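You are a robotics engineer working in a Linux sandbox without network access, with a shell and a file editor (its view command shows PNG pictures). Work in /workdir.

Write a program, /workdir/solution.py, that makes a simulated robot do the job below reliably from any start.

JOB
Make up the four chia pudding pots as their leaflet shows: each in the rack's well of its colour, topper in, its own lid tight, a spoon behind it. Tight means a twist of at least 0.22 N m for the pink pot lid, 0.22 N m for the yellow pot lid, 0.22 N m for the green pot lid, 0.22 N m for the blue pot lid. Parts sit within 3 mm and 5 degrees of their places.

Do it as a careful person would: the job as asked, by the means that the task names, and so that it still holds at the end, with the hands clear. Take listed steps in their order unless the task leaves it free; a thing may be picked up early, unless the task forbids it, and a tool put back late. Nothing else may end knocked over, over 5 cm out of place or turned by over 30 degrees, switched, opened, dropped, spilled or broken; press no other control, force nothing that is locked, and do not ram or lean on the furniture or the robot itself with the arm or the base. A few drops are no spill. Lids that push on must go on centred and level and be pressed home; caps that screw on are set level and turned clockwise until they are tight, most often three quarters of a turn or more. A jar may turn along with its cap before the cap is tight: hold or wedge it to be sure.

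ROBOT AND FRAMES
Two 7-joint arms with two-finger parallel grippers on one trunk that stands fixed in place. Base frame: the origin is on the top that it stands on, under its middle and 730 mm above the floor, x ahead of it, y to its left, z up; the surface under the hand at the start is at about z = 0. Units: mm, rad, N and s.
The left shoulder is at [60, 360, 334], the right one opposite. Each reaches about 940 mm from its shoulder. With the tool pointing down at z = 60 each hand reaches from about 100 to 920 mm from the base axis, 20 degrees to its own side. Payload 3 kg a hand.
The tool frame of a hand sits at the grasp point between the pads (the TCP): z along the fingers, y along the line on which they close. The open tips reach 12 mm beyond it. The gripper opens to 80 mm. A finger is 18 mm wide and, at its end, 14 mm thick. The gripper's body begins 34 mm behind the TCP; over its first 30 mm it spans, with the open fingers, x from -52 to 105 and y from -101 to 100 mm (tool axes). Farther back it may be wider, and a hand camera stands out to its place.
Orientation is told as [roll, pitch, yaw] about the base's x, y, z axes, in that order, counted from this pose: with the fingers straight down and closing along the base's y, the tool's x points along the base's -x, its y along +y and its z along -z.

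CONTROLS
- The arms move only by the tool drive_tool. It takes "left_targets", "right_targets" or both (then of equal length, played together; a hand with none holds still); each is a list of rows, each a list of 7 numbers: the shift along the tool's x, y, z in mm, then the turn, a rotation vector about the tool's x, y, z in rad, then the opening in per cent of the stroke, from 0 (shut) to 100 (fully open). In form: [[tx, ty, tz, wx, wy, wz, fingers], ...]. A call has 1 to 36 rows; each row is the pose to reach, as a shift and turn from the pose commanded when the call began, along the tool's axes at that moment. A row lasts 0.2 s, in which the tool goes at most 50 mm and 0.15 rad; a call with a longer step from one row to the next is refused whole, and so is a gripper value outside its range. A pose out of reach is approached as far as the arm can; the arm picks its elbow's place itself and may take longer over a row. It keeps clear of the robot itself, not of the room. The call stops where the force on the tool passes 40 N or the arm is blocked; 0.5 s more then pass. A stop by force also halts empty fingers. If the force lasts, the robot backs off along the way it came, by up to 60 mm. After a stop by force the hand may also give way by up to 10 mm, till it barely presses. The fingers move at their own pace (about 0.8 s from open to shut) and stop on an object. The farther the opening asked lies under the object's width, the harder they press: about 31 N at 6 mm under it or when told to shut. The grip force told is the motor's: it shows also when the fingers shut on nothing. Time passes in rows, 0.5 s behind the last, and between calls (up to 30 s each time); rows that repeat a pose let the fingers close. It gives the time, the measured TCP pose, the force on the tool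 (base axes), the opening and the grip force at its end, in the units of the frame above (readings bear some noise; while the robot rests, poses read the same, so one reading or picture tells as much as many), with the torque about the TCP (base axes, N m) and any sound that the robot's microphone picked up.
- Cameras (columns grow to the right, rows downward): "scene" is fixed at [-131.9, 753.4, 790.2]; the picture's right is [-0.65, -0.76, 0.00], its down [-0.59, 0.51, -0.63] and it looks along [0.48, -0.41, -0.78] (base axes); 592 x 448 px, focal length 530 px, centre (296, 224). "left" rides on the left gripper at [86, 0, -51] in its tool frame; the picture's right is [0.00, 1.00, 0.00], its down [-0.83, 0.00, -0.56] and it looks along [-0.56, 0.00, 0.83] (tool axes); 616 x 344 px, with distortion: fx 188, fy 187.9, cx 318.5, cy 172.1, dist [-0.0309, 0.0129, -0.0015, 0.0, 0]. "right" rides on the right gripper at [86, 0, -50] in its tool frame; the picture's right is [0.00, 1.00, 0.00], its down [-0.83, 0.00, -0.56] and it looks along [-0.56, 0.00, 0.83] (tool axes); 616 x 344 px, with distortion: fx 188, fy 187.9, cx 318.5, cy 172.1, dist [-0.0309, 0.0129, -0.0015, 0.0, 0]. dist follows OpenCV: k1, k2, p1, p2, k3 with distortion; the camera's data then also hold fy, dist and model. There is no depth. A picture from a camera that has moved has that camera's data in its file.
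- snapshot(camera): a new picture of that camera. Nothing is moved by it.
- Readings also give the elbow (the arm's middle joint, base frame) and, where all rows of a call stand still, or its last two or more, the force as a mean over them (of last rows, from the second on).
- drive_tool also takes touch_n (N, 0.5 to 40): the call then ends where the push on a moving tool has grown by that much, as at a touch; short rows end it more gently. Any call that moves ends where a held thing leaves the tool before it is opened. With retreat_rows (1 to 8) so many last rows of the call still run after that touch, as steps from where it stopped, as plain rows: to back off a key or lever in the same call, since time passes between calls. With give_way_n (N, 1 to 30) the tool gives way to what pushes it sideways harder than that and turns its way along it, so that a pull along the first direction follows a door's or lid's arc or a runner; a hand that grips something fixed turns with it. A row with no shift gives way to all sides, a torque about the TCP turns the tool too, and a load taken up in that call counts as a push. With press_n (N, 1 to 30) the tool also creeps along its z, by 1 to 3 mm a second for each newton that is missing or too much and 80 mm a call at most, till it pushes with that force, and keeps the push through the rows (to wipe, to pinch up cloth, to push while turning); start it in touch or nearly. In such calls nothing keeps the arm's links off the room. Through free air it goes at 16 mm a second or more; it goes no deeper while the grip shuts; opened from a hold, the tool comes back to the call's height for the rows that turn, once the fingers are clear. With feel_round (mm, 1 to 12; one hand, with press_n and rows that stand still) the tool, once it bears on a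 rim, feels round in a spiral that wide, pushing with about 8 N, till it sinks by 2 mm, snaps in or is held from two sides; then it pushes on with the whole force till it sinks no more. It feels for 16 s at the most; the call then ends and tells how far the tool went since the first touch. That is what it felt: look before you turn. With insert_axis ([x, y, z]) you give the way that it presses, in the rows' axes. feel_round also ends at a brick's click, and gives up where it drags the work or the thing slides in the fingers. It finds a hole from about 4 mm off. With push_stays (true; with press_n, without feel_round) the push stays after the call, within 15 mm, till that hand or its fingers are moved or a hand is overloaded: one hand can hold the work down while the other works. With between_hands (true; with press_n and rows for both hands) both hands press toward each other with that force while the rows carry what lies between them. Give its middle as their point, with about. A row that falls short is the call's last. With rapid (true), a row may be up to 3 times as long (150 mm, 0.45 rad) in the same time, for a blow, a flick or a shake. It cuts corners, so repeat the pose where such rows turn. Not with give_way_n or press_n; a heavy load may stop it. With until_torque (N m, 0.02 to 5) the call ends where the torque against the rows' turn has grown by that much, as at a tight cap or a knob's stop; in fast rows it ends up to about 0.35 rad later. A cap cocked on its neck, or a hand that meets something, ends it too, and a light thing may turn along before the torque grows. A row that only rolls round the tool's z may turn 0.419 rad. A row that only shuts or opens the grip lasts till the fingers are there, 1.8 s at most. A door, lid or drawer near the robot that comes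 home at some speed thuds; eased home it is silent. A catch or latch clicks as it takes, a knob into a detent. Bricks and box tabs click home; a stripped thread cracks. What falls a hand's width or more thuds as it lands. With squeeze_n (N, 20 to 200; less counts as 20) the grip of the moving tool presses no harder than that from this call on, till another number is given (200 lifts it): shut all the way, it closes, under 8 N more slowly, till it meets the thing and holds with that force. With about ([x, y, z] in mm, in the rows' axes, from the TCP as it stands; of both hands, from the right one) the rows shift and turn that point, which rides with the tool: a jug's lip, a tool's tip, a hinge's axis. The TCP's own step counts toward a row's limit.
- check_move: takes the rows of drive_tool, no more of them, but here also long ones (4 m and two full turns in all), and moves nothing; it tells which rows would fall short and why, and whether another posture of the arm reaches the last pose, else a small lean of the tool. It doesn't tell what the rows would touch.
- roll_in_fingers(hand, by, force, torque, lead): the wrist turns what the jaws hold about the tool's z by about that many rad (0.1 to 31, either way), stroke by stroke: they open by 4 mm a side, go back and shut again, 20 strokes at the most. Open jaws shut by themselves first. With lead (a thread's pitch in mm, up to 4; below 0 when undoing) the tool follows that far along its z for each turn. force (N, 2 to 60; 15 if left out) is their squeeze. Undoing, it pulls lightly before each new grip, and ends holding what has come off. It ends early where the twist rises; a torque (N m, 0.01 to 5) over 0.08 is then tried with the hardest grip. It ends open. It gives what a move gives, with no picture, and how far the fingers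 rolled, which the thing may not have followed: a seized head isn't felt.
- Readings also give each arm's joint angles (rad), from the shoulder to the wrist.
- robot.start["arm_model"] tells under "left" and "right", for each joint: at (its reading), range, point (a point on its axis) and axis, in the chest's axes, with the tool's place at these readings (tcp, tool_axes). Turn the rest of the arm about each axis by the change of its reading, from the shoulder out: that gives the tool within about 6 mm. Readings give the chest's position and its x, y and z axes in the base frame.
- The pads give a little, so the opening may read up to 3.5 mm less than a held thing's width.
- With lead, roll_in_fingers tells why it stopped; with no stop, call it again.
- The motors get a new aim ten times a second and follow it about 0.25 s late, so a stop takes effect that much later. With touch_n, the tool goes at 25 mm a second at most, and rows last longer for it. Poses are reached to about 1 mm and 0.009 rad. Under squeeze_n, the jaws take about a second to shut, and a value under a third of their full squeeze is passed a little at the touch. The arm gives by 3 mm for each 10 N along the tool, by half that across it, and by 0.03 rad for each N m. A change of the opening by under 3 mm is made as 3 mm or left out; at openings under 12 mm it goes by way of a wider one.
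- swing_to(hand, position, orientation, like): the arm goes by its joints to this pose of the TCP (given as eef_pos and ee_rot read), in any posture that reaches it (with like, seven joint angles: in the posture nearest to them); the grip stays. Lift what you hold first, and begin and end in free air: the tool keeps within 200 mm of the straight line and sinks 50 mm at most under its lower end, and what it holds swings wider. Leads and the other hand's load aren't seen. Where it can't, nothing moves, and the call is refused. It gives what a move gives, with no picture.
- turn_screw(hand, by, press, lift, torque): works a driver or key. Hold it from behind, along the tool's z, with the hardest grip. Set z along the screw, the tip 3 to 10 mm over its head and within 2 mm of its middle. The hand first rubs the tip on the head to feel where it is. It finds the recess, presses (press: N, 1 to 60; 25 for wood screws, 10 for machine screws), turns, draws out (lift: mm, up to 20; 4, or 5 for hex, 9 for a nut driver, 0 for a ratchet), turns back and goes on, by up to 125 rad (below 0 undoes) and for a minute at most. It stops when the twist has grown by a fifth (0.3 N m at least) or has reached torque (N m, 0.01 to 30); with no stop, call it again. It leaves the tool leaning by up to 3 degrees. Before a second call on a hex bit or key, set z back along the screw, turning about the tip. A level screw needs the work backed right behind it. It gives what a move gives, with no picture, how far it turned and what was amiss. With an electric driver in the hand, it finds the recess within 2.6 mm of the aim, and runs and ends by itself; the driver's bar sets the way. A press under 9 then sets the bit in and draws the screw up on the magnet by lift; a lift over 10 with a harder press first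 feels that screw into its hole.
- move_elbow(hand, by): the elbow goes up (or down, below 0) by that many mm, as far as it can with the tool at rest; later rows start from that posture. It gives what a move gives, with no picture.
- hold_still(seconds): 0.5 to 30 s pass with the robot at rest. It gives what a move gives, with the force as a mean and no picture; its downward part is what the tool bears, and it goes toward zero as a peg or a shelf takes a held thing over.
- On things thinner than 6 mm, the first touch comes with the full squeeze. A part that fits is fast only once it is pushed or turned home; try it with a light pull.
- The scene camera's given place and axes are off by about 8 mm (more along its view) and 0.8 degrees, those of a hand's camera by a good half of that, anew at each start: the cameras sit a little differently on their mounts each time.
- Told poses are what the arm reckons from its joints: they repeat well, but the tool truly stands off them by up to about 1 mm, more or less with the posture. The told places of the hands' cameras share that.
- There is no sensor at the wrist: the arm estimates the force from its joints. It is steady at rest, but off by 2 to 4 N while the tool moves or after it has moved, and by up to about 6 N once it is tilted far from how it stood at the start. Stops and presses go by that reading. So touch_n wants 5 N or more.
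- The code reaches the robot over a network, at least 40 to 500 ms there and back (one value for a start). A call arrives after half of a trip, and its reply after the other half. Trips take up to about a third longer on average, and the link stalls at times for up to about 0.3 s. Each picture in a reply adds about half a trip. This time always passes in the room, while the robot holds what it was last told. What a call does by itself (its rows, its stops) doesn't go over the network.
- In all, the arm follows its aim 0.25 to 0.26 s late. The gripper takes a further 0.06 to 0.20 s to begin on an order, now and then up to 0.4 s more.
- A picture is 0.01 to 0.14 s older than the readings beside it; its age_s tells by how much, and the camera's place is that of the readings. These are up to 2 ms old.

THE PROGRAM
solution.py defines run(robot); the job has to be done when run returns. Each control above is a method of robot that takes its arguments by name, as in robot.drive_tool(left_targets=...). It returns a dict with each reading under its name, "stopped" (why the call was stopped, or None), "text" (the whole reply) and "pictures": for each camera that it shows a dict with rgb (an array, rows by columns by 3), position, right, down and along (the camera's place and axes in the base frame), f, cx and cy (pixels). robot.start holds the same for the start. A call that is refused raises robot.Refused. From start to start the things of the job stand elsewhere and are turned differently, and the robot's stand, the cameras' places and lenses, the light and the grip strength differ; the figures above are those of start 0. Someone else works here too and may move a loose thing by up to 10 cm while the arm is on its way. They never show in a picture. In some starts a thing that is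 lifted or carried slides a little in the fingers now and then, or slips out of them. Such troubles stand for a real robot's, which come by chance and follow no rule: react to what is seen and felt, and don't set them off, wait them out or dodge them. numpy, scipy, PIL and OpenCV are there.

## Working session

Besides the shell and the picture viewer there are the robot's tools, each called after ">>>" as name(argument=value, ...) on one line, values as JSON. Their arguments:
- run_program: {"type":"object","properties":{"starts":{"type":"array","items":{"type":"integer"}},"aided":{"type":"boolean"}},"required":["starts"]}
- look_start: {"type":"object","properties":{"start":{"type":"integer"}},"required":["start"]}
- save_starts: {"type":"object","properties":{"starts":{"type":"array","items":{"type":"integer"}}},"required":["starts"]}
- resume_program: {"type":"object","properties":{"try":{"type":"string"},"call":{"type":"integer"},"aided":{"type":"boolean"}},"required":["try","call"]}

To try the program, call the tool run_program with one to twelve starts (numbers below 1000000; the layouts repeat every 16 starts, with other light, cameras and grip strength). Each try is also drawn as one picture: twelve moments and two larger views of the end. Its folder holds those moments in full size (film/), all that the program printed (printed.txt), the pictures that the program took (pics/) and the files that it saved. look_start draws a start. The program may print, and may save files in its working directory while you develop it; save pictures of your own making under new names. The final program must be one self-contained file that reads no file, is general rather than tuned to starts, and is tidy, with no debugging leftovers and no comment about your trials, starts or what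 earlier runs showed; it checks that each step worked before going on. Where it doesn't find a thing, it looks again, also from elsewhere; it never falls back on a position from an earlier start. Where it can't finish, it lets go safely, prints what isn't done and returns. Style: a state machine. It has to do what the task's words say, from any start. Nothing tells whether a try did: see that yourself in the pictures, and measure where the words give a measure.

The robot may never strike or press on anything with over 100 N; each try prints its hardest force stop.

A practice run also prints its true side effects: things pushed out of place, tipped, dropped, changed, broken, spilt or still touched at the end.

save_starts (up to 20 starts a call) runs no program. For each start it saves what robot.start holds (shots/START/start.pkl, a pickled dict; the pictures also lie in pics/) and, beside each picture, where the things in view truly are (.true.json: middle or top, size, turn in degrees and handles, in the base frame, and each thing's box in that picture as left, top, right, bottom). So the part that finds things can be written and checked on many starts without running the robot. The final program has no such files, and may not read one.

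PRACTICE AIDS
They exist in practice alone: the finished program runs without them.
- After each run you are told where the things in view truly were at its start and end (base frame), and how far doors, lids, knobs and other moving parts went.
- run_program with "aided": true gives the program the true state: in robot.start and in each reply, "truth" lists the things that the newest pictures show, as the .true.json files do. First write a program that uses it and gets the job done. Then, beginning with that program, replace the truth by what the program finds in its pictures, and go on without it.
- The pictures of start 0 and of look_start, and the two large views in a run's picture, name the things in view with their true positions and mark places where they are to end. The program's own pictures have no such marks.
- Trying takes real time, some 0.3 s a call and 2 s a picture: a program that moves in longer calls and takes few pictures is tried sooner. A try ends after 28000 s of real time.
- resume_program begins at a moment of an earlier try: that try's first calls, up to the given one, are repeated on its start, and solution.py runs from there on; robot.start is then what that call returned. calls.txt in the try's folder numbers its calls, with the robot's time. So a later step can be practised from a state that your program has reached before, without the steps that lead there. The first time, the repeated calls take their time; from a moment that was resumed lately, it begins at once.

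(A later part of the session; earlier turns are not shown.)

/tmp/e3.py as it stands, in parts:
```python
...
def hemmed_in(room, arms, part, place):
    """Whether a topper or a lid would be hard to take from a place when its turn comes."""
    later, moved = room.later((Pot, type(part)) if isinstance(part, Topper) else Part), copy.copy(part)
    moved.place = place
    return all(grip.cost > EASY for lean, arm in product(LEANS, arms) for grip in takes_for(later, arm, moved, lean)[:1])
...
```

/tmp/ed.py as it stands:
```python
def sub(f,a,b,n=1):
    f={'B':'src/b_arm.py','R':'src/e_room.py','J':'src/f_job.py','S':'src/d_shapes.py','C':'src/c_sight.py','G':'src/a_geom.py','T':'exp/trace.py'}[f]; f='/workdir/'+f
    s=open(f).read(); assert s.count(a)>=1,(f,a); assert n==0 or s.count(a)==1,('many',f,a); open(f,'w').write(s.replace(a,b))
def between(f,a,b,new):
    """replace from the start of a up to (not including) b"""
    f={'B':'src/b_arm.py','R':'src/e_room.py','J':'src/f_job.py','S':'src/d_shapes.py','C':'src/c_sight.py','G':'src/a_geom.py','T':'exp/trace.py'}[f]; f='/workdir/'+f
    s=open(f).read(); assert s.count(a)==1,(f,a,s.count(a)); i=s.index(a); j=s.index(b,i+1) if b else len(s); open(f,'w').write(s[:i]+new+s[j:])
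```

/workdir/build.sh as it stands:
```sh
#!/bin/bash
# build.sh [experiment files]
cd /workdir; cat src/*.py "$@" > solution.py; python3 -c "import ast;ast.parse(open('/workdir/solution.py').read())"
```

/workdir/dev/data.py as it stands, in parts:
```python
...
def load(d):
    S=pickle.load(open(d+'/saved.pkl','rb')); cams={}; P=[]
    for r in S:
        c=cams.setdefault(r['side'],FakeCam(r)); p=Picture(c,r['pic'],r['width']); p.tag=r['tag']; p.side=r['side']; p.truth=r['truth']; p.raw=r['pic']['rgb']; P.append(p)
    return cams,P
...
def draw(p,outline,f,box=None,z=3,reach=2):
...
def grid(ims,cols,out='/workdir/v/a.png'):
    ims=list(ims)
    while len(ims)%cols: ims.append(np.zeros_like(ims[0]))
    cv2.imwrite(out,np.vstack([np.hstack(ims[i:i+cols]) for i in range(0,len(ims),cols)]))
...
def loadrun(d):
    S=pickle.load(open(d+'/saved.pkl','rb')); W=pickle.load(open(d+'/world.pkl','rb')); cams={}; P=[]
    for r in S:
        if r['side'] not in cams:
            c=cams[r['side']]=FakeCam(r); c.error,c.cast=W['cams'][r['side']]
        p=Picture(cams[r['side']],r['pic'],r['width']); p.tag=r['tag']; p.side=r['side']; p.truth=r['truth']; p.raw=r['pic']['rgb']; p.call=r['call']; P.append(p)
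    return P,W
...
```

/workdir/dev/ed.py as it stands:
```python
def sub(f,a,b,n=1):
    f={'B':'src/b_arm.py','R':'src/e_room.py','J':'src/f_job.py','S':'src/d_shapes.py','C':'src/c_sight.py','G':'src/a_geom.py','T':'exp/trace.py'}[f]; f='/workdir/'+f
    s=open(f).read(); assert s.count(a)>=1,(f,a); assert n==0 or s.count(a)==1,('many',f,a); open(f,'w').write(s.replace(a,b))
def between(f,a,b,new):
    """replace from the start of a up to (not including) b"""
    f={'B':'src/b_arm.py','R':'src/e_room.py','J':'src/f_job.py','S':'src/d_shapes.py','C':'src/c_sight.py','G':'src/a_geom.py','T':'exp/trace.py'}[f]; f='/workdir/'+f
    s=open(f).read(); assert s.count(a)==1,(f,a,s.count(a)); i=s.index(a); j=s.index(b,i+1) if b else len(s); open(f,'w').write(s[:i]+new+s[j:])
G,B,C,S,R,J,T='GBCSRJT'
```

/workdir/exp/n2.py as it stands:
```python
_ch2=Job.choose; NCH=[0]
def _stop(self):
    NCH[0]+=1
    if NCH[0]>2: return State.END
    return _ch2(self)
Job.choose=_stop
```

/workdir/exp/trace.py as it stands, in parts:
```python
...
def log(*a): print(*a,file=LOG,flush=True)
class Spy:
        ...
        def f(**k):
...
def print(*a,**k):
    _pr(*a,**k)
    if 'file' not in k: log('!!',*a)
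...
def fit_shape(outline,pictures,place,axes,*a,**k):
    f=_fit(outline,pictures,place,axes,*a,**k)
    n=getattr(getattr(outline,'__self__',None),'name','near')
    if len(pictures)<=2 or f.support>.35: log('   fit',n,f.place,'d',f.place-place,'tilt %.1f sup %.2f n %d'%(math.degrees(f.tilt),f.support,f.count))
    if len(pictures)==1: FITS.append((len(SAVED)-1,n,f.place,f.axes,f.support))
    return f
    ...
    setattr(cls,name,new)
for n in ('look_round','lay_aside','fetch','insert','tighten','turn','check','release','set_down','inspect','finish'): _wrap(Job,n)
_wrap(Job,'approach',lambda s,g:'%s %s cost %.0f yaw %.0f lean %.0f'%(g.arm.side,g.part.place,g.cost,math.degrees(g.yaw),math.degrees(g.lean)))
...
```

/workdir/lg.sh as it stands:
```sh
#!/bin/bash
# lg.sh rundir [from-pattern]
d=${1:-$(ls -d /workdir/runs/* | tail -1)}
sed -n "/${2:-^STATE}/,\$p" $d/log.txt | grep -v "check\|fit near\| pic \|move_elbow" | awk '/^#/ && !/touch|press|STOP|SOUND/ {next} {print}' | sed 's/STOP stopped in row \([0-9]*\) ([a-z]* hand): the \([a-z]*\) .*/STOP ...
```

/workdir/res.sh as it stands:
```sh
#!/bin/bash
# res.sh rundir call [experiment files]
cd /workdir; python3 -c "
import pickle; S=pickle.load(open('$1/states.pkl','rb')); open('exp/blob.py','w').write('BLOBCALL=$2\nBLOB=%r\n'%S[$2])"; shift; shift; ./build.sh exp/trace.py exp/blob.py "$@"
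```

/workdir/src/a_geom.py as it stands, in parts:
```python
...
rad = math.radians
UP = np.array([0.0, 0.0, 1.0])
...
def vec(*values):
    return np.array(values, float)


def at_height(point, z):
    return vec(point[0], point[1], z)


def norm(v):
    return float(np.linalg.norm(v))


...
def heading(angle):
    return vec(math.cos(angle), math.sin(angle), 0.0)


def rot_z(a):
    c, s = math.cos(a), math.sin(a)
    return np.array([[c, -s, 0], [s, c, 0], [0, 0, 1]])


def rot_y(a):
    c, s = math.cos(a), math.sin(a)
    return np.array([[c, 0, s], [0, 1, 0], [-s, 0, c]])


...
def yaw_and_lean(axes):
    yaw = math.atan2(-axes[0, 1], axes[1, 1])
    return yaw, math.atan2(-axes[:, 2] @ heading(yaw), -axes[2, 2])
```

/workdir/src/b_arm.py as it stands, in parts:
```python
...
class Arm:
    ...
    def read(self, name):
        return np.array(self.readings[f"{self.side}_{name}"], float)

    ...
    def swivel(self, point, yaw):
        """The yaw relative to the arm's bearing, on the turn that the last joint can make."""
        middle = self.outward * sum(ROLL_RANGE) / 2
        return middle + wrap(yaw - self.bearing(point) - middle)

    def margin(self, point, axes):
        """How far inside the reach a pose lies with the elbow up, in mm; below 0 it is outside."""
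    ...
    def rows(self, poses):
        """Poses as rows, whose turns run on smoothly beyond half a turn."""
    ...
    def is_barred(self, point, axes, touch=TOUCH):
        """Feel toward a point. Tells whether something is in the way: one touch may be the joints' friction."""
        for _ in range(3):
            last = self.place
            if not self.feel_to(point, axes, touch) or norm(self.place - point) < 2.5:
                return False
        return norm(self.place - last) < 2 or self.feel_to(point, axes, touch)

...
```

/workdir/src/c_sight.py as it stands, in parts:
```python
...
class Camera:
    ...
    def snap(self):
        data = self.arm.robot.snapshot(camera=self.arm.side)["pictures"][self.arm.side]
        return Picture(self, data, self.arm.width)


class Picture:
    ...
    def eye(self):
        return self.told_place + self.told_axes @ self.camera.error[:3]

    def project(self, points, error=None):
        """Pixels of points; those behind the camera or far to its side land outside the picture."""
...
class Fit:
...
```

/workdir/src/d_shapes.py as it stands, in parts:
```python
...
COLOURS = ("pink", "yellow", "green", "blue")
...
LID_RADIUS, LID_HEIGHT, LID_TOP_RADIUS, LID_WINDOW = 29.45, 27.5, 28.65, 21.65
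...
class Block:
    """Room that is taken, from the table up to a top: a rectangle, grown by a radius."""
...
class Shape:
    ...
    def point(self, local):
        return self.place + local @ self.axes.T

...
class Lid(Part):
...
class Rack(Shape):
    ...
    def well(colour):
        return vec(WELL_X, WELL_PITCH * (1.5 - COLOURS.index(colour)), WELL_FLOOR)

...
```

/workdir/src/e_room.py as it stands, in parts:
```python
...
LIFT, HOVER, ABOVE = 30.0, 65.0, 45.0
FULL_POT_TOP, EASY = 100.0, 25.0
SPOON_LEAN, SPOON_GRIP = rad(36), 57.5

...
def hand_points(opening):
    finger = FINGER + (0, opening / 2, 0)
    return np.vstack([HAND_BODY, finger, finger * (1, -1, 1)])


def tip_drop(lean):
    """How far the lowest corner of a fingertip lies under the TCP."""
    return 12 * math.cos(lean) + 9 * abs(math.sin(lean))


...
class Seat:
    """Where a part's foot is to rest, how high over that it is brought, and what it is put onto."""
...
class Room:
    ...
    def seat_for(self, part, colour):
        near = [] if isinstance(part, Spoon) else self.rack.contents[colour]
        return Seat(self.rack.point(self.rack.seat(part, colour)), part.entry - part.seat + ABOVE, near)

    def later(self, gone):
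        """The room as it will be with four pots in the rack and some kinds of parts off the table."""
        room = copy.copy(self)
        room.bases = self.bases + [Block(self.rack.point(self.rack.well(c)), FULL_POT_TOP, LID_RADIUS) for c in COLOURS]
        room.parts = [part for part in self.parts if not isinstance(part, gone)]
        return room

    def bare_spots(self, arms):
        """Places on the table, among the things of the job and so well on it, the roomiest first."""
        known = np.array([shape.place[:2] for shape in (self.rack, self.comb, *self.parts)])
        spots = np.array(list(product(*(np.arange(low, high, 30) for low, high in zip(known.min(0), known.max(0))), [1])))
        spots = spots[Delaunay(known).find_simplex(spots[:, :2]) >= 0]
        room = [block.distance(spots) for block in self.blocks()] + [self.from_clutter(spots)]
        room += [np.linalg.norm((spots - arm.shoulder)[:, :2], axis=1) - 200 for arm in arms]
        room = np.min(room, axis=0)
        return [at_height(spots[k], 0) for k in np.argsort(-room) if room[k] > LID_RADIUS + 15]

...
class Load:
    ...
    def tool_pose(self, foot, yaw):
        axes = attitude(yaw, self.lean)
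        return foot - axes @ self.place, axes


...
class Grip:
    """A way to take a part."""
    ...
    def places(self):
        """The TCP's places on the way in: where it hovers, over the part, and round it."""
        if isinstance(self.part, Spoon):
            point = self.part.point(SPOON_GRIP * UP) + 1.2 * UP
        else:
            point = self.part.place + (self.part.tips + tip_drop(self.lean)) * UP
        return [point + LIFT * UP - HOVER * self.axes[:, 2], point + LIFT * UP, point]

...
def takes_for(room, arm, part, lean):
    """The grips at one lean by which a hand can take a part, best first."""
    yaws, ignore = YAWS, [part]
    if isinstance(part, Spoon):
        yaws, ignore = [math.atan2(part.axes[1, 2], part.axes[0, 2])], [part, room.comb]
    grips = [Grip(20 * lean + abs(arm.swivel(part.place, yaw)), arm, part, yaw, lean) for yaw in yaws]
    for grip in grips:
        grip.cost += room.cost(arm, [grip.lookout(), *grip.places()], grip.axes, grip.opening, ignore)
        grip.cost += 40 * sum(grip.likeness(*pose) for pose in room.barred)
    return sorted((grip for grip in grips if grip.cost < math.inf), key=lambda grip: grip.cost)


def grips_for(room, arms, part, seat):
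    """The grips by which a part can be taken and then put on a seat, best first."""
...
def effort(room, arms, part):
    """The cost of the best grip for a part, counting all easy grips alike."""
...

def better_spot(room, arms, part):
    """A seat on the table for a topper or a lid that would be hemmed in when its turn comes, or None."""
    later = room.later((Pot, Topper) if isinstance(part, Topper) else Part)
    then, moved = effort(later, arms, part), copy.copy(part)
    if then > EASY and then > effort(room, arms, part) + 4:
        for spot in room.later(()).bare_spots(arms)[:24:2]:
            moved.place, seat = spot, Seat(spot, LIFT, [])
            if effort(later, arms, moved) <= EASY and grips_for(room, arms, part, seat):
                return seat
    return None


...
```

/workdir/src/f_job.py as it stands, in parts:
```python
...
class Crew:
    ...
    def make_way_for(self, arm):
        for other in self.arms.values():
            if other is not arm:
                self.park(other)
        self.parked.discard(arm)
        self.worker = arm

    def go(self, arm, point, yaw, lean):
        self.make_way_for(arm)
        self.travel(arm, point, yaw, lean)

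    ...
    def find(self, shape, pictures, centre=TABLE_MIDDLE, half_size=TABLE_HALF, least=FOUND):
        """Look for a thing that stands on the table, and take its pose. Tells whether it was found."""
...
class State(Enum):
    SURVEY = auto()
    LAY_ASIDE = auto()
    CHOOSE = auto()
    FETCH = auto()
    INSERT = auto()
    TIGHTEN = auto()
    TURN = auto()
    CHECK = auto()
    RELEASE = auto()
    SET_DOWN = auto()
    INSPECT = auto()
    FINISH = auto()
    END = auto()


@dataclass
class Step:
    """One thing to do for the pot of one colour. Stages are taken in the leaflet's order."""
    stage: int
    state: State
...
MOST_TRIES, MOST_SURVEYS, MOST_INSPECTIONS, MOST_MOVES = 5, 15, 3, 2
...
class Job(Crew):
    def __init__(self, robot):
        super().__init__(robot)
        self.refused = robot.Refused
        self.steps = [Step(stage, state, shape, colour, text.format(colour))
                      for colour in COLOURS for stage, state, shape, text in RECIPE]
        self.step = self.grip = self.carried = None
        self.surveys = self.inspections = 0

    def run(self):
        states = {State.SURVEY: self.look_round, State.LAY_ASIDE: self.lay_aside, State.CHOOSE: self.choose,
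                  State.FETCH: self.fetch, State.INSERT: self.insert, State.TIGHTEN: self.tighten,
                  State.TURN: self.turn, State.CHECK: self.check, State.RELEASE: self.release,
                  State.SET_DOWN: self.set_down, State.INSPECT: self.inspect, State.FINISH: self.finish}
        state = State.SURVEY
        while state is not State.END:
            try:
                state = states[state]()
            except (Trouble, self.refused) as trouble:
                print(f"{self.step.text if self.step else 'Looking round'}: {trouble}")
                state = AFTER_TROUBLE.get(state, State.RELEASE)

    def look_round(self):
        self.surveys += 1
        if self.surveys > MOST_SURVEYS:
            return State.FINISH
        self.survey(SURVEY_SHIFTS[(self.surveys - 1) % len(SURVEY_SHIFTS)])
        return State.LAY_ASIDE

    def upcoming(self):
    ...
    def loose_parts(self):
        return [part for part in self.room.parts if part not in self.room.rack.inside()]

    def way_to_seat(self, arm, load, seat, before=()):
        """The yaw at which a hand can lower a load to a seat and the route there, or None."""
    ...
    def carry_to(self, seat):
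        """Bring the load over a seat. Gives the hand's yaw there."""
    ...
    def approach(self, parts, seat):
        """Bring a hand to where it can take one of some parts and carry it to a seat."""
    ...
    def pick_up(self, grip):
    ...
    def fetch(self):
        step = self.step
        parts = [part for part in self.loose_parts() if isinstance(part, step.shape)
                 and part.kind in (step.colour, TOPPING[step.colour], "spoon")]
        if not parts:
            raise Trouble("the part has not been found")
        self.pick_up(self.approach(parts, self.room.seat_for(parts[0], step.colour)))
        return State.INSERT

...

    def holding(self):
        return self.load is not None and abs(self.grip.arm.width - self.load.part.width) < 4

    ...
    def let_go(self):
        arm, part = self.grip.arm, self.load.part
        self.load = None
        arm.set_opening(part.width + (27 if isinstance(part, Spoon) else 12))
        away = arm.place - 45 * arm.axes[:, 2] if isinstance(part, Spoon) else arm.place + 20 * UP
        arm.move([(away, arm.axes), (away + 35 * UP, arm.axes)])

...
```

>>> resume_program(try="042_start1015", call=269)

```text
start 1015: the program ran to its end; ended at 721 s after 77 calls; force stops 0; side effects: none; picture: runs/043_start1015/film.png
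truly, at the start (base frame, mm): white pot rack middle [273.0, 100.0, 20.0], turned -90.0 degrees; pink pudding pot middle [271.0, -204.0, 39.0], turned -111.0 degrees; strawberry topper middle [89.0, -203.0, 13.0], turned -65.0 degrees; bamboo spoon middle [421.0, 191.0, 20.0], turned 87.0 degrees; yellow pudding pot middle [407.0, 286.0, 39.0], turned -120.0 degrees; granola topper middle [72.0, 212.0, 13.0], turned -61.0 degrees; bamboo spoon middle [419.0, 145.0, 20.0], turned 87.0 degrees; green pudding pot middle [306.0, 407.0, 39.0], turned -61.0 degrees; strawberry topper middle [165.0, 243.0, 13.0], turned -76.0 degrees; bamboo spoon middle [416.0, 99.0, 20.0], turned 87.0 degrees; blue pudding pot middle [436.0, -60.0, 39.0], turned -120.0 degrees; granola topper middle [313.0, -120.0, 13.0], turned -86.0 degrees; bamboo spoon middle [414.0, 53.0, 20.0], turned 87.0 degrees; pink pot lid middle [180.0, 381.0, 14.0], turned -90.0 degrees; yellow pot lid middle [106.0, -8.0, 14.0], turned -90.0 degrees; green pot lid middle [473.0, -194.0, 14.0], turned -71.0 degrees
truly, at the end (base frame, mm): white pot rack middle [273.0, 100.0, 20.0], turned -90.0 degrees; pink pudding pot middle [258.0, 229.0, 45.0], turned 44.0 degrees; strawberry topper middle [258.0, 56.0, 84.0], turned -75.0 degrees; bamboo spoon middle [421.0, 191.0, 20.0], turned 87.0 degrees; yellow pudding pot middle [257.0, 143.0, 45.0], turned -160.0 degrees; granola topper middle [259.0, -30.0, 84.0], turned -60.0 degrees; bamboo spoon middle [419.0, 145.0, 20.0], turned 87.0 degrees; green pudding pot middle [258.0, 56.0, 45.0], turned -131.0 degrees; strawberry topper middle [258.0, 228.0, 84.0], turned 180.0 degrees; bamboo spoon middle [416.0, 99.0, 20.0], turned 87.0 degrees; blue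 pudding pot middle [259.0, -30.0, 45.0], turned -110.0 degrees; granola topper middle [257.0, 143.0, 84.0], turned -86.0 degrees; bamboo spoon middle [414.0, 53.0, 20.0], turned 87.0 degrees; pink pot lid middle [258.0, 229.0, 86.0], turned 86.0 degrees; yellow pot lid middle [132.0, 97.0, 14.0], turned -120.0 degrees; green pot lid middle [473.0, -194.0, 14.0], turned -71.0 degrees
```

```bash
cd /workdir; ./lg.sh runs/043_start1015 | head -24; sed -i 's/NCH\[0\]>2/NCH[0]>1/' exp/n2.py; ./res.sh runs/042_start1014 259 exp/n2.py
```

```text
STATE 269
== fetch pink lid on
   approach left [179.8 380.7   0. ] cost 22 yaw 10 lean 55
   fit pink lid [178.6 380.2   0. ] d [-1.2 -0.6  0. ] tilt 0.0 sup 0.84 n 96
#275 l16 t597 [179.4 380.2  50.4] [10.4 55. ] F [-0.3  1.5  1.1] Mz 0.00 w80.0 touch_n=9
#276 l8 t599 [178.4 379.7  20.5] [10.  54.7] F [-1.   0.9  0.2] Mz 0.08 w80.0 touch_n=7.0
== insert pink lid on
   fit pink lid [259.3 229.4 138.4] d [ 3.5  2.1 -3.7] tilt 1.4 sup 0.41 n 22
   fit pink lid [259.3 229.4 137.9] d [3.5 2.1 0.8] tilt 1.3 sup 0.43 n 23
   fit pink lid [259.2 229.4 136.3] d [3.4 2.1 4.3] tilt 1.0 sup 0.36 n 21
   fit pink lid [259.6 228.6 134.4] d [3.7 1.4 7.4] tilt 0.8 sup 0.31 n 18
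   measure_load [-22.6  -0.3  10.9] lean 53.3
   fit rack [272.3  98.6   0.3] d [-0.2 -0.6  0.3] tilt 0.0 sup 0.71 n 366
   aim [256.6 227.6  77. ]
#285 l8 t610 [251.8 224.4 121.1] [39.7 53.2] F [0.3 1.2 1.1] Mz -0.13 w58.0 touch_n=7.0 STOP force
   short_of 19.5
#286 l2 t618 [254.3 227.2  98.6] [39.6 54.2] F [0.9 1.  2. ] Mz 0.12 w58.0 feel_round=3 press_n=10.0 STOP stopped in row 2 (left hand): it s
     []
   short_of -3.1
   fit pink lid [256.1 228.5  78.3] d [-0.5  0.9  1.3] tilt 0.3 sup 0.76 n 91
   look_at [256.1 228.5  78.3] tilt 0.3 sup 0.76
STATE 289
== tighten pink lid tight
   hover_for left lean 32 33 -> -102
```

>>> resume_program(try="042_start1014", call=259)

```text
start 1014: the program ran to its end; ended at 675 s after 26 calls; force stops 0; side effects: none; picture: runs/044_start1014/film.png
truly, at the start (base frame, mm): white pot rack middle [314.0, 152.0, 20.0], turned -91.0 degrees; pink pudding pot middle [346.0, -153.0, 39.0], turned -79.0 degrees; strawberry topper middle [169.0, -140.0, 13.0], turned 91.0 degrees; bamboo spoon middle [473.0, 204.0, 20.0], turned 88.0 degrees; yellow pudding pot middle [491.0, 304.0, 39.0], turned -74.0 degrees; granola topper middle [181.0, 267.0, 13.0], turned -94.0 degrees; bamboo spoon middle [471.0, 158.0, 20.0], turned 88.0 degrees; green pudding pot middle [393.0, 454.0, 39.0], turned -62.0 degrees; strawberry topper middle [313.0, 403.0, 13.0], turned -90.0 degrees; bamboo spoon middle [469.0, 112.0, 20.0], turned 88.0 degrees; blue pudding pot middle [501.0, -45.0, 39.0], turned -92.0 degrees; granola topper middle [330.0, -73.0, 13.0], turned -92.0 degrees; bamboo spoon middle [467.0, 66.0, 20.0], turned 88.0 degrees; pink pot lid middle [212.0, 469.0, 14.0], turned -92.0 degrees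; yellow pot lid middle [164.0, -46.0, 14.0], turned -73.0 degrees; green pot lid middle [477.0, -152.0, 14.0], turned -85.0 degrees
truly, at the end (base frame, mm): white pot rack middle [313.0, 154.0, 20.0], turned -95.0 degrees; pink pudding pot middle [308.0, 284.0, 45.0], turned -163.0 degrees; strawberry topper middle [295.0, 113.0, 84.0], turned 81.0 degrees; bamboo spoon middle [473.0, 204.0, 20.0], turned 88.0 degrees; yellow pudding pot middle [302.0, 197.0, 45.0], turned 46.0 degrees; granola topper middle [289.0, 28.0, 84.0], turned -165.0 degrees; bamboo spoon middle [471.0, 158.0, 20.0], turned 88.0 degrees; green pudding pot middle [295.0, 112.0, 45.0], turned -131.0 degrees; strawberry topper middle [308.0, 284.0, 84.0], turned -140.0 degrees; blue pudding pot middle [288.0, 27.0, 45.0], turned -152.0 degrees; granola topper middle [302.0, 197.0, 84.0], turned -22.0 degrees; pink pot lid middle [308.0, 284.0, 91.0], turned 178.0 degrees; yellow pot lid middle [164.0, -46.0, 14.0], turned -73.0 degrees; blue pot lid middle [483.0, 406.0, 14.0], turned -104.0 degrees; grey spoon comb middle [454.0, 135.0, 10.0], turned -92.0 degrees; pudding leaflet middle [633.0, 175.0, 89.0], turned -90.0 degrees
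```

```bash
cd /workdir; ./lg.sh runs/044_start1014 | grep -v "fit pink" | head -30
```

```text
STATE 259
== fetch pink lid on
   approach left [212.3 468.8   0. ] cost 14 yaw 40 lean 32
#266 l16 t643 [212.2 469.5  51. ] [39.9 31.7] F [-0.3  1.5  1.6] Mz 0.13 w80.1 touch_n=9
#267 l8 t645 [212.5 468.5  20.6] [39.8 32.1] F [-0.1  0.   1.8] Mz 0.08 w80.1 touch_n=7.0
== insert pink lid on
   measure_load [-10.7   0.7  17.8] lean 32.6
   fit rack [324.9 153.7   0.1] d [10.3 -0.4  0.1] tilt 0.0 sup 0.81 n 26
   measure_load [-10.7   0.7  18. ] lean 32.6
   fit rack [313.7 154.6   0. ] d [-1.  -1.5  0. ] tilt 0.0 sup 0.70 n 310
   fit rack [307.8 190.7   0. ] d [1.2 0.6 0. ] tilt 0.0 sup 0.09 n 51
   fit rack [313.7 154.6   0. ] d [-1.   0.5  0. ] tilt 0.0 sup 0.70 n 310
   look_past_load [313.7 154.6   0. ]
   measure_load [-10.7   0.7  18. ] lean 32.5
   aim [309.1 284.3  77. ]
   aim [309.1 284.3  77. ]
#282 l8 t672 [308.8 283.7  98.3] [-50.   32.5] F [-1.6  2.4  1.2] Mz 0.27 w58.5 touch_n=7.0 STOP force
   short_of 0.4
   look_at [308.6 284.9  78.3] tilt 0.5 sup 0.86
```

```bash
cd /workdir; cat > /tmp/t.py <<'E'
exec(open('/workdir/dev/data.py').read())
d='runs/043_start1015'
P,W=loadrun(d); ims=[]; F=pickle.load(open(d+'/fits.pkl','rb'))
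p=P[1]; lid=Lid('pink lid','pink')
_,_,place,axes,_=[f for f in F if f[0]==1 and f[1]=='pink lid'][0]
ims.append(draw(p,lid.outline,Fit(place,axes,0,0,0),(200,150,240,190),2.6))
im=draw(p,lid.outline,Fit(place-vec(3.5,2.1,-3.7),np.eye(3),0,0,0),(200,150,240,190),2.6)
m=cv2.warpAffine(p.clear,np.array([[2.6,0,-520],[0,2.6,-390.]]),im.shape[1::-1])[::-1,::-1]
ims.append((im*(.6+.4*m[...,None])).astype(np.uint8))
grid(ims,2)
E
python3 /tmp/t.py
```

```text
(no output)
```

View /workdir/v/a.png

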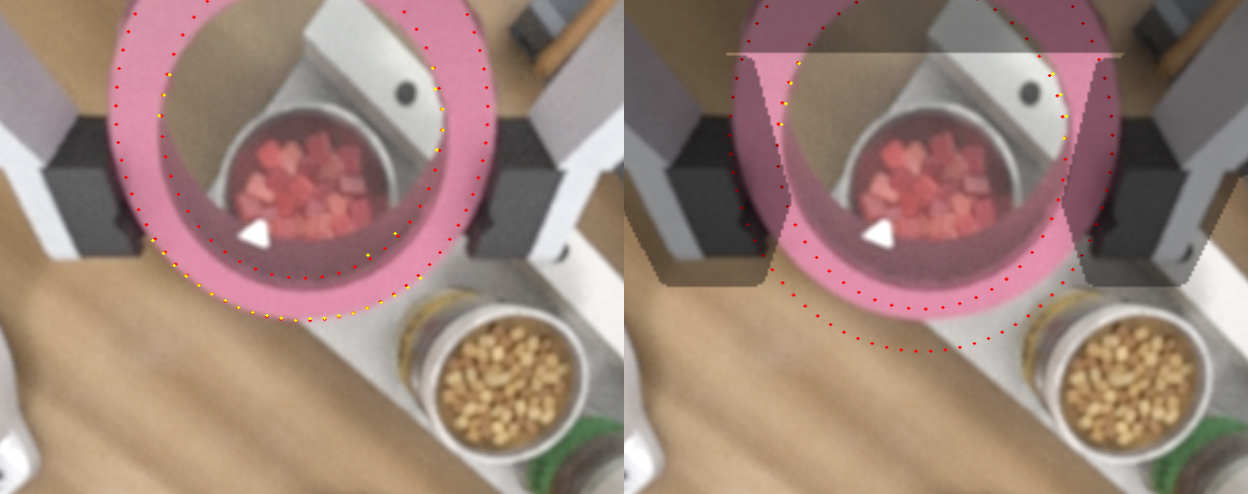

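```bash
cd /workdir; cat > /tmp/t.py <<'E'
exec(open('/workdir/dev/data.py').read())
for d in ['runs/043_start1015','runs/044_start1014']+sorted(glob.glob('runs/042*'))[:4]:
    P,W=loadrun(d); F=pickle.load(open(d+'/fits.pkl','rb')); seen=set()
    for k,(i,n,place,axes,sup) in enumerate(F):
        if 'lid' not in n or i in seen or place[2]<110 or sum(f[0]==i and f[1]==n for f in F)<4: continue
        seen.add(i); p=P[i]; lid=Lid(n,n.split()[0]); yaw,lean=yaw_and_lean(p.tool_axes)
        g=p.tool_place-(lid.tips+tip_drop(lean))*UP; s='%s %d lean %2.0f'%(d[-4:],i,math.degrees(lean))
        for m in (0,1):
            if m: p.clear[3:-3,3:-3]=1
            fits=[fit_shape(lid.outline,[p],g-sunk*UP,np.eye(3),lid.play,(8,5,3,2),yaw) for sunk in (0,5,10,15)]
            f=max(fits,key=lambda f:f.support-.02*norm(f.place-g))
            s+=' | %s tilt %.1f %.2f n%d'%(((f.place-g)@rot_z(yaw)).round(1),math.degrees(f.tilt),f.support,f.count)
        print(s)
E
python3 /tmp/t.py
```

```text
1015 1 lean 55 | [ 3.2 -0.3 -3.7] tilt 1.4 0.40 n22 | [-1.5 -0.5  2.5] tilt 0.6 0.23 n22
1014 1 lean 32 | [-0.5  0.5  0.4] tilt 0.4 0.73 n51 | [-0.4  0.5  0.5] tilt 0.6 0.78 n89
1014 2 lean 32 | [-0.6  0.5  0.4] tilt 0.5 0.83 n58 | [-0.5  0.5  0.5] tilt 0.7 0.83 n94
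1014 3 lean 33 | [-0.9  0.5  0.5] tilt 0.6 0.81 n56 | [-0.7  0.5  0.4] tilt 0.3 0.84 n96
1010 40 lean 16 | [-0.4  1.  -0.1] tilt 0.6 0.60 n67 | [-0.2  1.  -0.3] tilt 0.8 0.58 n86
1010 45 lean 32 | [-1.2  0.9  0. ] tilt 0.4 0.80 n59 | [-1.2  0.9  0. ] tilt 0.6 0.86 n98
1010 50 lean  0 | [ 0.2  0.9 -0.4] tilt 0.3 0.66 n71 | [ 0.1  1.  -0.4] tilt 0.3 0.70 n103
1010 55 lean  0 | [-0.4  0.9 -0.6] tilt 0.2 0.71 n75 | [-0.5  0.9 -0.5] tilt 0.1 0.70 n104
1011 40 lean 48 | [-0.3 -0.5 -0.7] tilt 0.2 0.55 n40 | [ 0.2 -0.2  0.8] tilt 0.7 0.67 n76
1011 45 lean  8 | [-0.1 -0.1 -1.1] tilt 0.0 0.54 n61 | [-0.2 -0.1 -1.1] tilt 0.0 0.61 n91
1011 50 lean  0 | [-0.3 -0.2 -1.5] tilt 0.4 0.71 n75 | [-0.3 -0.2 -1.5] tilt 0.4 0.77 n114
1011 55 lean  0 | [-0.1 -0.2 -1.3] tilt 0.2 0.70 n74 | [-0.2 -0.2 -1.2] tilt 0.1 0.78 n116
1014 40 lean 32 | [-0.1  0.6  0.3] tilt 0.0 0.80 n57 | [0.1 0.6 0.3] tilt 0.4 0.86 n98
1014 41 lean 32 | [-0.1  0.6  0.4] tilt 0.2 0.85 n60 | [0.  0.6 0.4] tilt 0.5 0.82 n94
1014 42 lean 32 | [-0.6  0.6  0.6] tilt 1.2 0.70 n49 | [-0.4  0.5  0.3] tilt 1.0 0.80 n90
1014 43 lean 32 | [-0.1  0.6  0.3] tilt 0.3 0.79 n56 | [-0.   0.6  0.4] tilt 0.1 0.78 n89
1014 44 lean 31 | [-0.2  0.6  0.5] tilt 0.1 0.75 n53 | [0.  0.5 0.4] tilt 0.3 0.81 n92
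1014 51 lean  8 | [-0.5  0.6  0.1] tilt 0.1 0.51 n54 | [-0.6  0.6  0.1] tilt 0.1 0.56 n83
1014 56 lean -0 | [0.3 0.5 0.3] tilt 0.7 0.68 n73 | [0.1 0.6 0.4] tilt 0.6 0.67 n99
1014 61 lean  0 | [-0.1  0.5  0.6] tilt 0.3 0.72 n77 | [-0.3  0.5  0.7] tilt 0.3 0.77 n114
1014 66 lean 32 | [-0.2  0.6  0.3] tilt 0.8 0.73 n51 | [-0.1  0.6  0.4] tilt 1.0 0.80 n91
1015 46 lean 16 | [-0.9 -0.4  0.4] tilt 0.1 0.78 n64 | [-0.8 -0.4  0.4] tilt 0.3 0.68 n100
1015 51 lean  0 | [-0.6 -0.5 -1. ] tilt 0.6 0.70 n69 | [-0.7 -0.5 -0.2] tilt 0.5 0.59 n88
1015 56 lean  0 | [-1.  -0.4 -0.9] tilt 0.4 0.73 n69 | [-1.3 -0.4 -0. ] tilt 0.7 0.72 n107
```

```bash
cd /workdir; cat > /tmp/t.py <<'E'
exec(open('/workdir/dev/data.py').read())
d='runs/043_start1015'; P,W=loadrun(d); p=P[1]; lid=Lid('pink lid','pink'); yaw,lean=yaw_and_lean(p.tool_axes); p.clear[3:-3,3:-3]=1
g=p.tool_place-(lid.tips+tip_drop(lean))*UP; R=[]
for t,dx,dz in product((-20,-10,0,10,20),(-4,0,4,8),(0,4)):
    f=fit_shape(lid.outline,[p],g+dx*heading(yaw)+dz*UP,rot_z(yaw)@rot_y(rad(t)),vec(3,1.5,3,0,.1,0),(8,5,3,2),yaw); R.append(f)
R.sort(key=lambda f:-f.support)
for f in R[:5]: print(((f.place-g)@rot_z(yaw)).round(1),(rot_z(-yaw)@f.axes[:,2]).round(2),round(f.support,2),f.count)
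im=[draw(p,lid.outline,R[0],(180,130,280,214),2.2)]
p=P[0]; f=fit_shape(lid.outline,[p],vec(179.8,380.7,0),np.eye(3),lid.spread,(8,5,3,2)); c=p.project(f.place); im.append(draw(p,lid.outline,f,(c[0]-70,c[1]-53.5,140,107),4.4))
grid(im,2)
E
python3 /tmp/t.py; grep "^#27[5-9]\|^#28[0-4]" runs/043_start1015/log.txt | cut -c1-130
```

```text
[12.3 -0.4  1.4] [-0.5  -0.    0.87] 0.56 54
[12.2 -0.4  1.3] [-0.49  0.    0.87] 0.55 53
[12.3 -0.4  1.6] [-0.5   0.    0.87] 0.54 52
[12.1 -0.4  1. ] [-0.49  0.    0.87] 0.54 52
[ 1.4 -0.3 -1.9] [0.27 0.   0.96] 0.46 35
#275 l16 t597 [179.4 380.2  50.4] [10.4 55. ] F [-0.3  1.5  1.1] Mz 0.00 w80.0 touch_n=9
#276 l8 t599 [178.4 379.7  20.5] [10.  54.7] F [-1.   0.9  0.2] Mz 0.08 w80.0 touch_n=7.0
#277 l2 t601 [178.5 379.7  20.6] [ 9.9 54.7] F [-1.5  0.9  0.4] Mz 0.05 w58.0
#278 l4 t602 [230.7 390.6  87.4] [10.  55.2] F [ 0.   0.6 -0.4] Mz -0.20 w58.0
#280 l9 t606 [257.  227.2 162.3] [39.9 54.6] F [ 0.2 -0.3  0.5] Mz -0.06 w58.0
#281 pic 1
#282 l2 t607 [253.  225.5 129.5] [40.1 53.3] F [0.5 0.9 9.7] Mz -0.03 w58.0
#283 l2 t608 [253.6 224.4 127.8] [40.2 53.5] F [ 0.1  0.7 11.8] Mz -0.12 w58.0
#284 l2 t609 [252.5 223.9 127.9] [39.7 53.1] F [ 0.1  1.2 10.1] Mz -0.05 w58.0
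```

View /workdir/v/a.png

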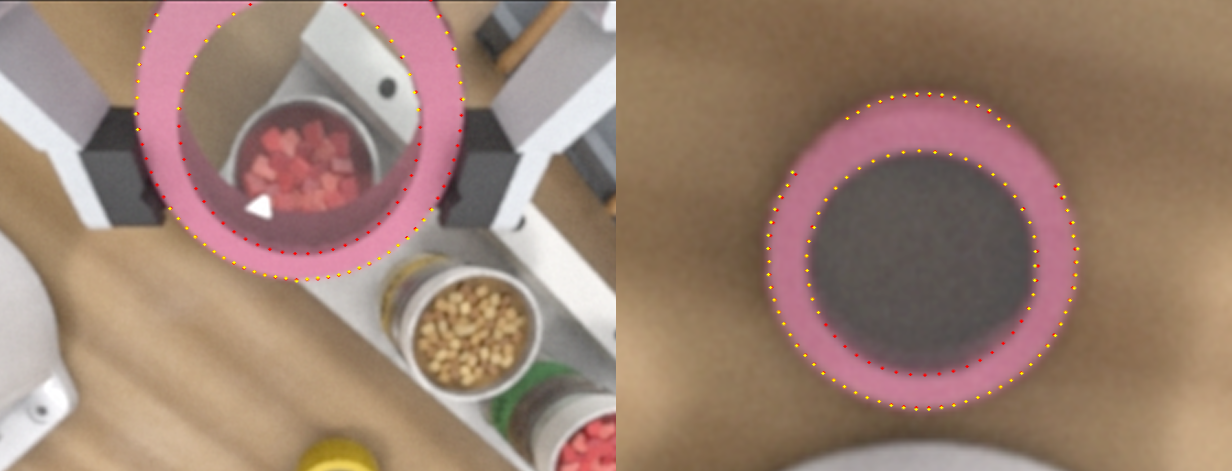

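```bash
cd /workdir; cat > exp/base.py <<'E'
def experiment(job):
    arm=job.arms['left']; job.make_way_for(arm); arm.opening=78
    job.go(arm,vec(260,400,110),rad(10),rad(50)); lid=Lid('pink lid','pink')
    for bearing,r in ((10,122),(10,112),(10,104),(-50,135),(-50,122),(50,122)):
        lid.place=at_height(arm.shoulder+r*heading(rad(bearing)),0); s=''
        for lean in (42,46,50):
            s+=' | %d:'%lean
            for sw in (-30,0,30):
                g=Grip(0,arm,lid,rad(bearing+sw),rad(lean)); pl=g.places()
                t=arm.robot.r.check_move(**arm.rows([(pl[0]+60*UP+60*heading(g.yaw),g.axes)]+[(p,g.axes) for p in pl]))['text']
                cloud=np.array(pl)[:,None]+hand_points(78)@g.axes.T; rr=np.linalg.norm((cloud-arm.shoulder)[...,:2],axis=-1); k=np.unravel_index(rr.argmin(),rr.shape)
                s+=' %s(m%.0f r%.0f z%.0f)'%('X' if 'fall short' in t else 'ok',min(arm.margin(p,g.axes) for p in pl),rr.min(),cloud[k][2])
                if 'fall short' in t and sw==0: log(bearing,r,lean,t[:300])
        print(bearing,r,s)
E
./res.sh runs/042_start1015 269 exp/base.py
```

```text
(no output)
```

>>> resume_program(try="042_start1015", call=269)

```text
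start 1015: the program ran to its end; ended at 594 s after 56 calls; force stops 0; side effects: none; picture: runs/045_start1015/film.png
truly, at the start (base frame, mm): white pot rack middle [273.0, 100.0, 20.0], turned -90.0 degrees; pink pudding pot middle [271.0, -204.0, 39.0], turned -111.0 degrees; strawberry topper middle [89.0, -203.0, 13.0], turned -65.0 degrees; bamboo spoon middle [421.0, 191.0, 20.0], turned 87.0 degrees; yellow pudding pot middle [407.0, 286.0, 39.0], turned -120.0 degrees; granola topper middle [72.0, 212.0, 13.0], turned -61.0 degrees; bamboo spoon middle [419.0, 145.0, 20.0], turned 87.0 degrees; green pudding pot middle [306.0, 407.0, 39.0], turned -61.0 degrees; strawberry topper middle [165.0, 243.0, 13.0], turned -76.0 degrees; bamboo spoon middle [416.0, 99.0, 20.0], turned 87.0 degrees; blue pudding pot middle [436.0, -60.0, 39.0], turned -120.0 degrees; granola topper middle [313.0, -120.0, 13.0], turned -86.0 degrees; bamboo spoon middle [414.0, 53.0, 20.0], turned 87.0 degrees; pink pot lid middle [180.0, 381.0, 14.0], turned -90.0 degrees; yellow pot lid middle [106.0, -8.0, 14.0], turned -90.0 degrees; green pot lid middle [473.0, -194.0, 14.0], turned -71.0 degrees
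truly, at the end (base frame, mm): white pot rack middle [273.0, 100.0, 20.0], turned -90.0 degrees; pink pudding pot middle [258.0, 229.0, 45.0], turned 159.0 degrees; strawberry topper middle [259.0, 56.0, 84.0], turned -76.0 degrees; bamboo spoon middle [421.0, 191.0, 20.0], turned 87.0 degrees; yellow pudding pot middle [258.0, 143.0, 45.0], turned -160.0 degrees; granola topper middle [259.0, -30.0, 84.0], turned -61.0 degrees; bamboo spoon middle [419.0, 145.0, 20.0], turned 87.0 degrees; green pudding pot middle [258.0, 56.0, 45.0], turned -131.0 degrees; strawberry topper middle [258.0, 229.0, 84.0], turned -66.0 degrees; bamboo spoon middle [416.0, 99.0, 20.0], turned 87.0 degrees; blue pudding pot middle [259.0, -30.0, 45.0], turned -110.0 degrees; granola topper middle [258.0, 143.0, 84.0], turned -86.0 degrees; bamboo spoon middle [414.0, 53.0, 20.0], turned 87.0 degrees; pink pot lid middle [180.0, 381.0, 14.0], turned -90.0 degrees; yellow pot lid middle [132.0, 97.0, 14.0], turned -120.0 degrees; green pot lid middle [473.0, -194.0, 14.0], turned -71.0 degrees
10 122  | 42: X(m-10 r72 z164) X(m-2 r72 z164) X(m-10 r72 z164) | 46: X(m6 r78 z167) X(m14 r80 z167) X(m6 r78 z167) | 50: X(m21 r85 z169) X(m30 r88 z169) X(m21 r85 z169)
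10 112  | 42: X(m-19 r62 z164) X(m-11 r62 z164) X(m-19 r62 z164) | 46: X(m-3 r68 z167) X(m5 r70 z167) X(m-3 r68 z167) | 50: X(m12 r75 z169) X(m21 r78 z169) X(m12 r75 z169)
10 104  | 42: X(m-26 r54 z164) X(m-18 r54 z164) X(m-26 r54 z164) | 46: X(m-10 r60 z167) X(m-3 r62 z167) X(m-10 r60 z167) | 50: X(m5 r67 z169) X(m13 r70 z169) X(m5 r67 z169)
-50 135  | 42: X(m2 r85 z164) X(m11 r85 z164) X(m2 r85 z164) | 46: X(m17 r91 z167) X(m26 r93 z167) X(m17 r91 z167) | 50: X(m33 r98 z169) ok(m42 r101 z169) X(m33 r98 z169)
-50 122  | 42: X(m-10 r72 z164) X(m-2 r72 z164) X(m-10 r72 z164) | 46: X(m6 r78 z167) X(m14 r80 z167) X(m6 r78 z167) | 50: X(m21 r85 z169) X(m30 r88 z169) X(m21 r85 z169)
50 122  | 42: X(m-10 r72 z164) X(m-2 r72 z164) X(m-10 r72 z164) | 46: X(m6 r78 z167) X(m14 r80 z167) X(m6 r78 z167) | 50: X(m21 r85 z169) ok(m30 r88 z169) X(m21 r85 z169)
```

```bash
cd /workdir; cat runs/045_start1015/printed.txt; grep -v "^#\|^!!" runs/045_start1015/log.txt | cut -c1-260 | head
```

```text
10 122  | 42: X(m-10 r72 z164) X(m-2 r72 z164) X(m-10 r72 z164) | 46: X(m6 r78 z167) X(m14 r80 z167) X(m6 r78 z167) | 50: X(m21 r85 z169) X(m30 r88 z169) X(m21 r85 z169)
10 112  | 42: X(m-19 r62 z164) X(m-11 r62 z164) X(m-19 r62 z164) | 46: X(m-3 r68 z167) X(m5 r70 z167) X(m-3 r68 z167) | 50: X(m12 r75 z169) X(m21 r78 z169) X(m12 r75 z169)
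10 104  | 42: X(m-26 r54 z164) X(m-18 r54 z164) X(m-26 r54 z164) | 46: X(m-10 r60 z167) X(m-3 r62 z167) X(m-10 r60 z167) | 50: X(m5 r67 z169) X(m13 r70 z169) X(m5 r67 z169)
-50 135  | 42: X(m2 r85 z164) X(m11 r85 z164) X(m2 r85 z164) | 46: X(m17 r91 z167) X(m26 r93 z167) X(m17 r91 z167) | 50: X(m33 r98 z169) ok(m42 r101 z169) X(m33 r98 z169)
-50 122  | 42: X(m-10 r72 z164) X(m-2 r72 z164) X(m-10 r72 z164) | 46: X(m6 r78 z167) X(m14 r80 z167) X(m6 r78 z167) | 50: X(m21 r85 z169) X(m30 r88 z169) X(m21 r85 z169)
50 122  | 42: X(m-10 r72 z164) X(m-2 r72 z164) X(m-10 r72 z164) | 46: X(m6 r78 z167) X(m14 r80 z167) X(m6 r78 z167) | 50: X(m21 r85 z169) ok(m30 r88 z169) X(m21 r85 z169)
10 122 42 left hand would fall short: row 3, 4 (row 3: joint 4 at its end (1 is at the shoulder); short by 11.0 mm and 0.0 rad; no clear posture reaches the last pose from here; it does with the tool turned by [-0.175, 0.157, 0.122] rad about the base axes)
10 122 46 left hand would fall short: row 4 (row 4: the arm would meet the robot's body; short by 30.0 mm and 0.0 rad; no clear posture reaches the last pose from here; it does with the tool turned by [-0.157, 0.157, 0.14] rad about the base axes)
10 122 50 left hand would fall short: row 4 (row 4: the arm would meet the robot's body; short by 27.0 mm and 0.0 rad; no clear posture reaches the last pose from here; it does with the tool turned by [-0.157, 0.157, 0.14] rad about the base axes)
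10 112 42 left hand would fall short: row 3, 4 (row 3: the arm would meet the robot's body; short by 5.0 mm and 0.0 rad; no clear posture reaches the last pose from here; it does with the tool turned by [-0.052, 0.262, 0.0] rad about the base axes)
10 112 46 left hand would fall short: row 4 (row 4: the arm would meet the robot's body; short by 32.0 mm and 0.0 rad; no clear posture reaches the last pose from here; it does with the tool turned by [-0.157, 0.157, 0.14] rad about the base axes)
10 112 50 left hand would fall short: row 4 (row 4: the arm would meet the robot's body; short by 30.0 mm and 0.0 rad; no clear posture reaches the last pose from here; it does with the tool turned by [-0.157, 0.157, 0.14] rad about the base axes)
10 104 42 left hand would fall short: row 3, 4 (row 3: the arm would meet the robot's body; short by 9.0 mm and 0.0 rad; no clear posture reaches the last pose from here; it does with the tool turned by [-0.332, 0.314, 0.244] rad about the base axes)
10 104 46 left hand would fall short: row 3, 4 (row 3: joint 4 at its end (1 is at the shoulder); short by 12.0 mm and 0.0 rad; no clear posture reaches the last pose from here; it does with the tool turned by [-0.052, 0.262, 0.0] rad about the base axes)
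10 104 50 left hand would fall short: row 3, 4 (row 3: the arm would meet the robot's body; short by 8.0 mm and 0.0 rad; no clear posture reaches the last pose from here; it does with the tool turned by [-0.157, 0.157, 0.14] rad about the base axes)
-50 135 42 left hand would fall short: row 4 (row 4: the arm would meet the robot's body; short by 31.0 mm and 0.0 rad; no clear posture reaches the last pose from here; it does with the tool turned by [0.052, 0.227, 0.122] rad about the base axes)
```

```bash
cd /workdir; cat > /tmp/e.py <<'E'
exec(open('/workdir/dev/ed.py').read())
between(R,'''    def later(self, gone):''','''    def bare_spots(''','''    def later(self, part=None):
        """The room with four full pots in the rack, and without the parts that go in before a given one."""
        room = copy.copy(self)
        room.bases = self.bases + [Block(self.rack.point(self.rack.well(c)), FULL_POT_TOP, LID_RADIUS) for c in COLOURS]
        gone = {Pot: Pot, Topper: (Pot, Topper), Lid: Part}.get(type(part), ())
        room.parts = [other for other in self.parts if not isinstance(other, gone)]
        return room

''')
between(R,'''def better_spot(''','''

@dataclass
class Sweep''','''def hemmed_in(room, arms, part):
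    """Whether a part will be awkward to take when its turn comes, and more so than it is now."""
    then = effort(room.later(part), arms, part)
    return then > EASY and then > effort(room, arms, part) + 4


def spots_for(room, arms, part):
    """Seats on the bare table from which a part will be easy to take when its turn comes."""
    later, moved = room.later(part), copy.copy(part)
    for spot in room.later().bare_spots(arms)[:24:2]:
        moved.place = spot
        if effort(later, arms, moved) <= EASY:
            yield Seat(spot, LIFT, [])
''')
sub(R,'''    grips = [Grip(20 * lean + abs(arm.swivel(part.place, yaw)), arm, part, yaw, lean) for yaw in yaws]
''','''    leaning = 20 * lean + 10 * (lean > STEADY_LEAN)
    grips = [Grip(leaning + abs(arm.swivel(part.place, yaw)), arm, part, yaw, lean) for yaw in yaws]
''')
sub(R,"SPOON_LEAN, SPOON_GRIP = rad(36), 57.5","STEADY_LEAN = rad(50)  # beyond this a round part tends to swing in the fingers\nSPOON_LEAN, SPOON_GRIP = rad(36), 57.5")
between(J,'''        self.pick_up(self.approach(parts, self.room.seat_for(''','''    def holding(self):''','''        grip = self.approach(parts, self.room.seat_for(parts[0], step.colour))
        self.pick_up(grip)
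        if grip.lean > STEADY_LEAN and grip.part.moves < MOST_MOVES:
            spots = spots_for(self.room, self.arms.values(), grip.part)
            self.spot = next((spot for spot in spots if self.way_to_seat(grip.arm, self.load, spot)), None)
            if self.spot:
                return State.LAY_DOWN
        return State.INSERT

    def make_room(self):
        """Take up a part if the pots in the rack would be in the way of the hand that is to fetch it."""
        room, arms = self.room, self.arms.values()
        self.step = self.grip = self.carried = None
        parts = [part for part in self.loose_parts() if isinstance(part, (Topper, Lid)) and part.moves < MOST_MOVES]
        for part in sorted(parts, key=lambda p: p.moves):
            spots = spots_for(room, arms, part) if hemmed_in(room, arms, part) else ()
            self.spot = next((spot for spot in spots if grips_for(room, arms, part, spot)), None)
            if self.spot:
                part.moves += 1
                self.pick_up(self.approach([part], self.spot))
                return State.LAY_DOWN
        return State.CHOOSE

    def lay_down(self):
        """Put the load on a bare spot of the table, from which it is taken anew."""
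        part, yaw = self.load.part, self.carry_to(self.spot)
        self.grip.arm.is_barred(*self.load.tool_pose(self.spot.place - UP, yaw))
        self.let_go()
        part.place, self.carried = self.spot.place, None
        self.find(part, [self.grip.arm.camera.snap()], part.place, vec(40, 40))
        return State.CHOOSE if self.step else State.MAKE_ROOM

''')
sub(J,"    LAY_ASIDE = auto()\n","    MAKE_ROOM = auto()\n")
sub(J,"    INSERT = auto()\n","    LAY_DOWN = auto()\n    INSERT = auto()\n")
sub(J,"        return State.LAY_ASIDE\n","        return State.MAKE_ROOM\n")
between(J,"        states = {State.SURVEY","        state = State.SURVEY\n",'''        states = {State.SURVEY: self.look_round, State.MAKE_ROOM: self.make_room, State.CHOOSE: self.choose,
                  State.FETCH: self.fetch, State.LAY_DOWN: self.lay_down, State.INSERT: self.insert,
                  State.TIGHTEN: self.tighten, State.TURN: self.turn, State.CHECK: self.check,
                  State.RELEASE: self.release, State.SET_DOWN: self.set_down, State.INSPECT: self.inspect,
                  State.FINISH: self.finish}
''')
sub(J,"        self.step = self.grip = self.carried = None\n        self.surveys","        self.step = self.grip = self.carried = self.spot = None\n        self.surveys")
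sub(J,"        if grip.lean > STEADY_LEAN and grip.part.moves < MOST_MOVES:\n","        if grip.lean > STEADY_LEAN:\n")
sub(T,"'look_round','lay_aside',","'look_round','make_room','lay_down',")
E
python3 /tmp/e.py; sed -i 's/NCH\[0\]>1/NCH[0]>2/' exp/n2.py; ./res.sh runs/042_start1015 269 exp/n2.py
```

```text
(no output)
```

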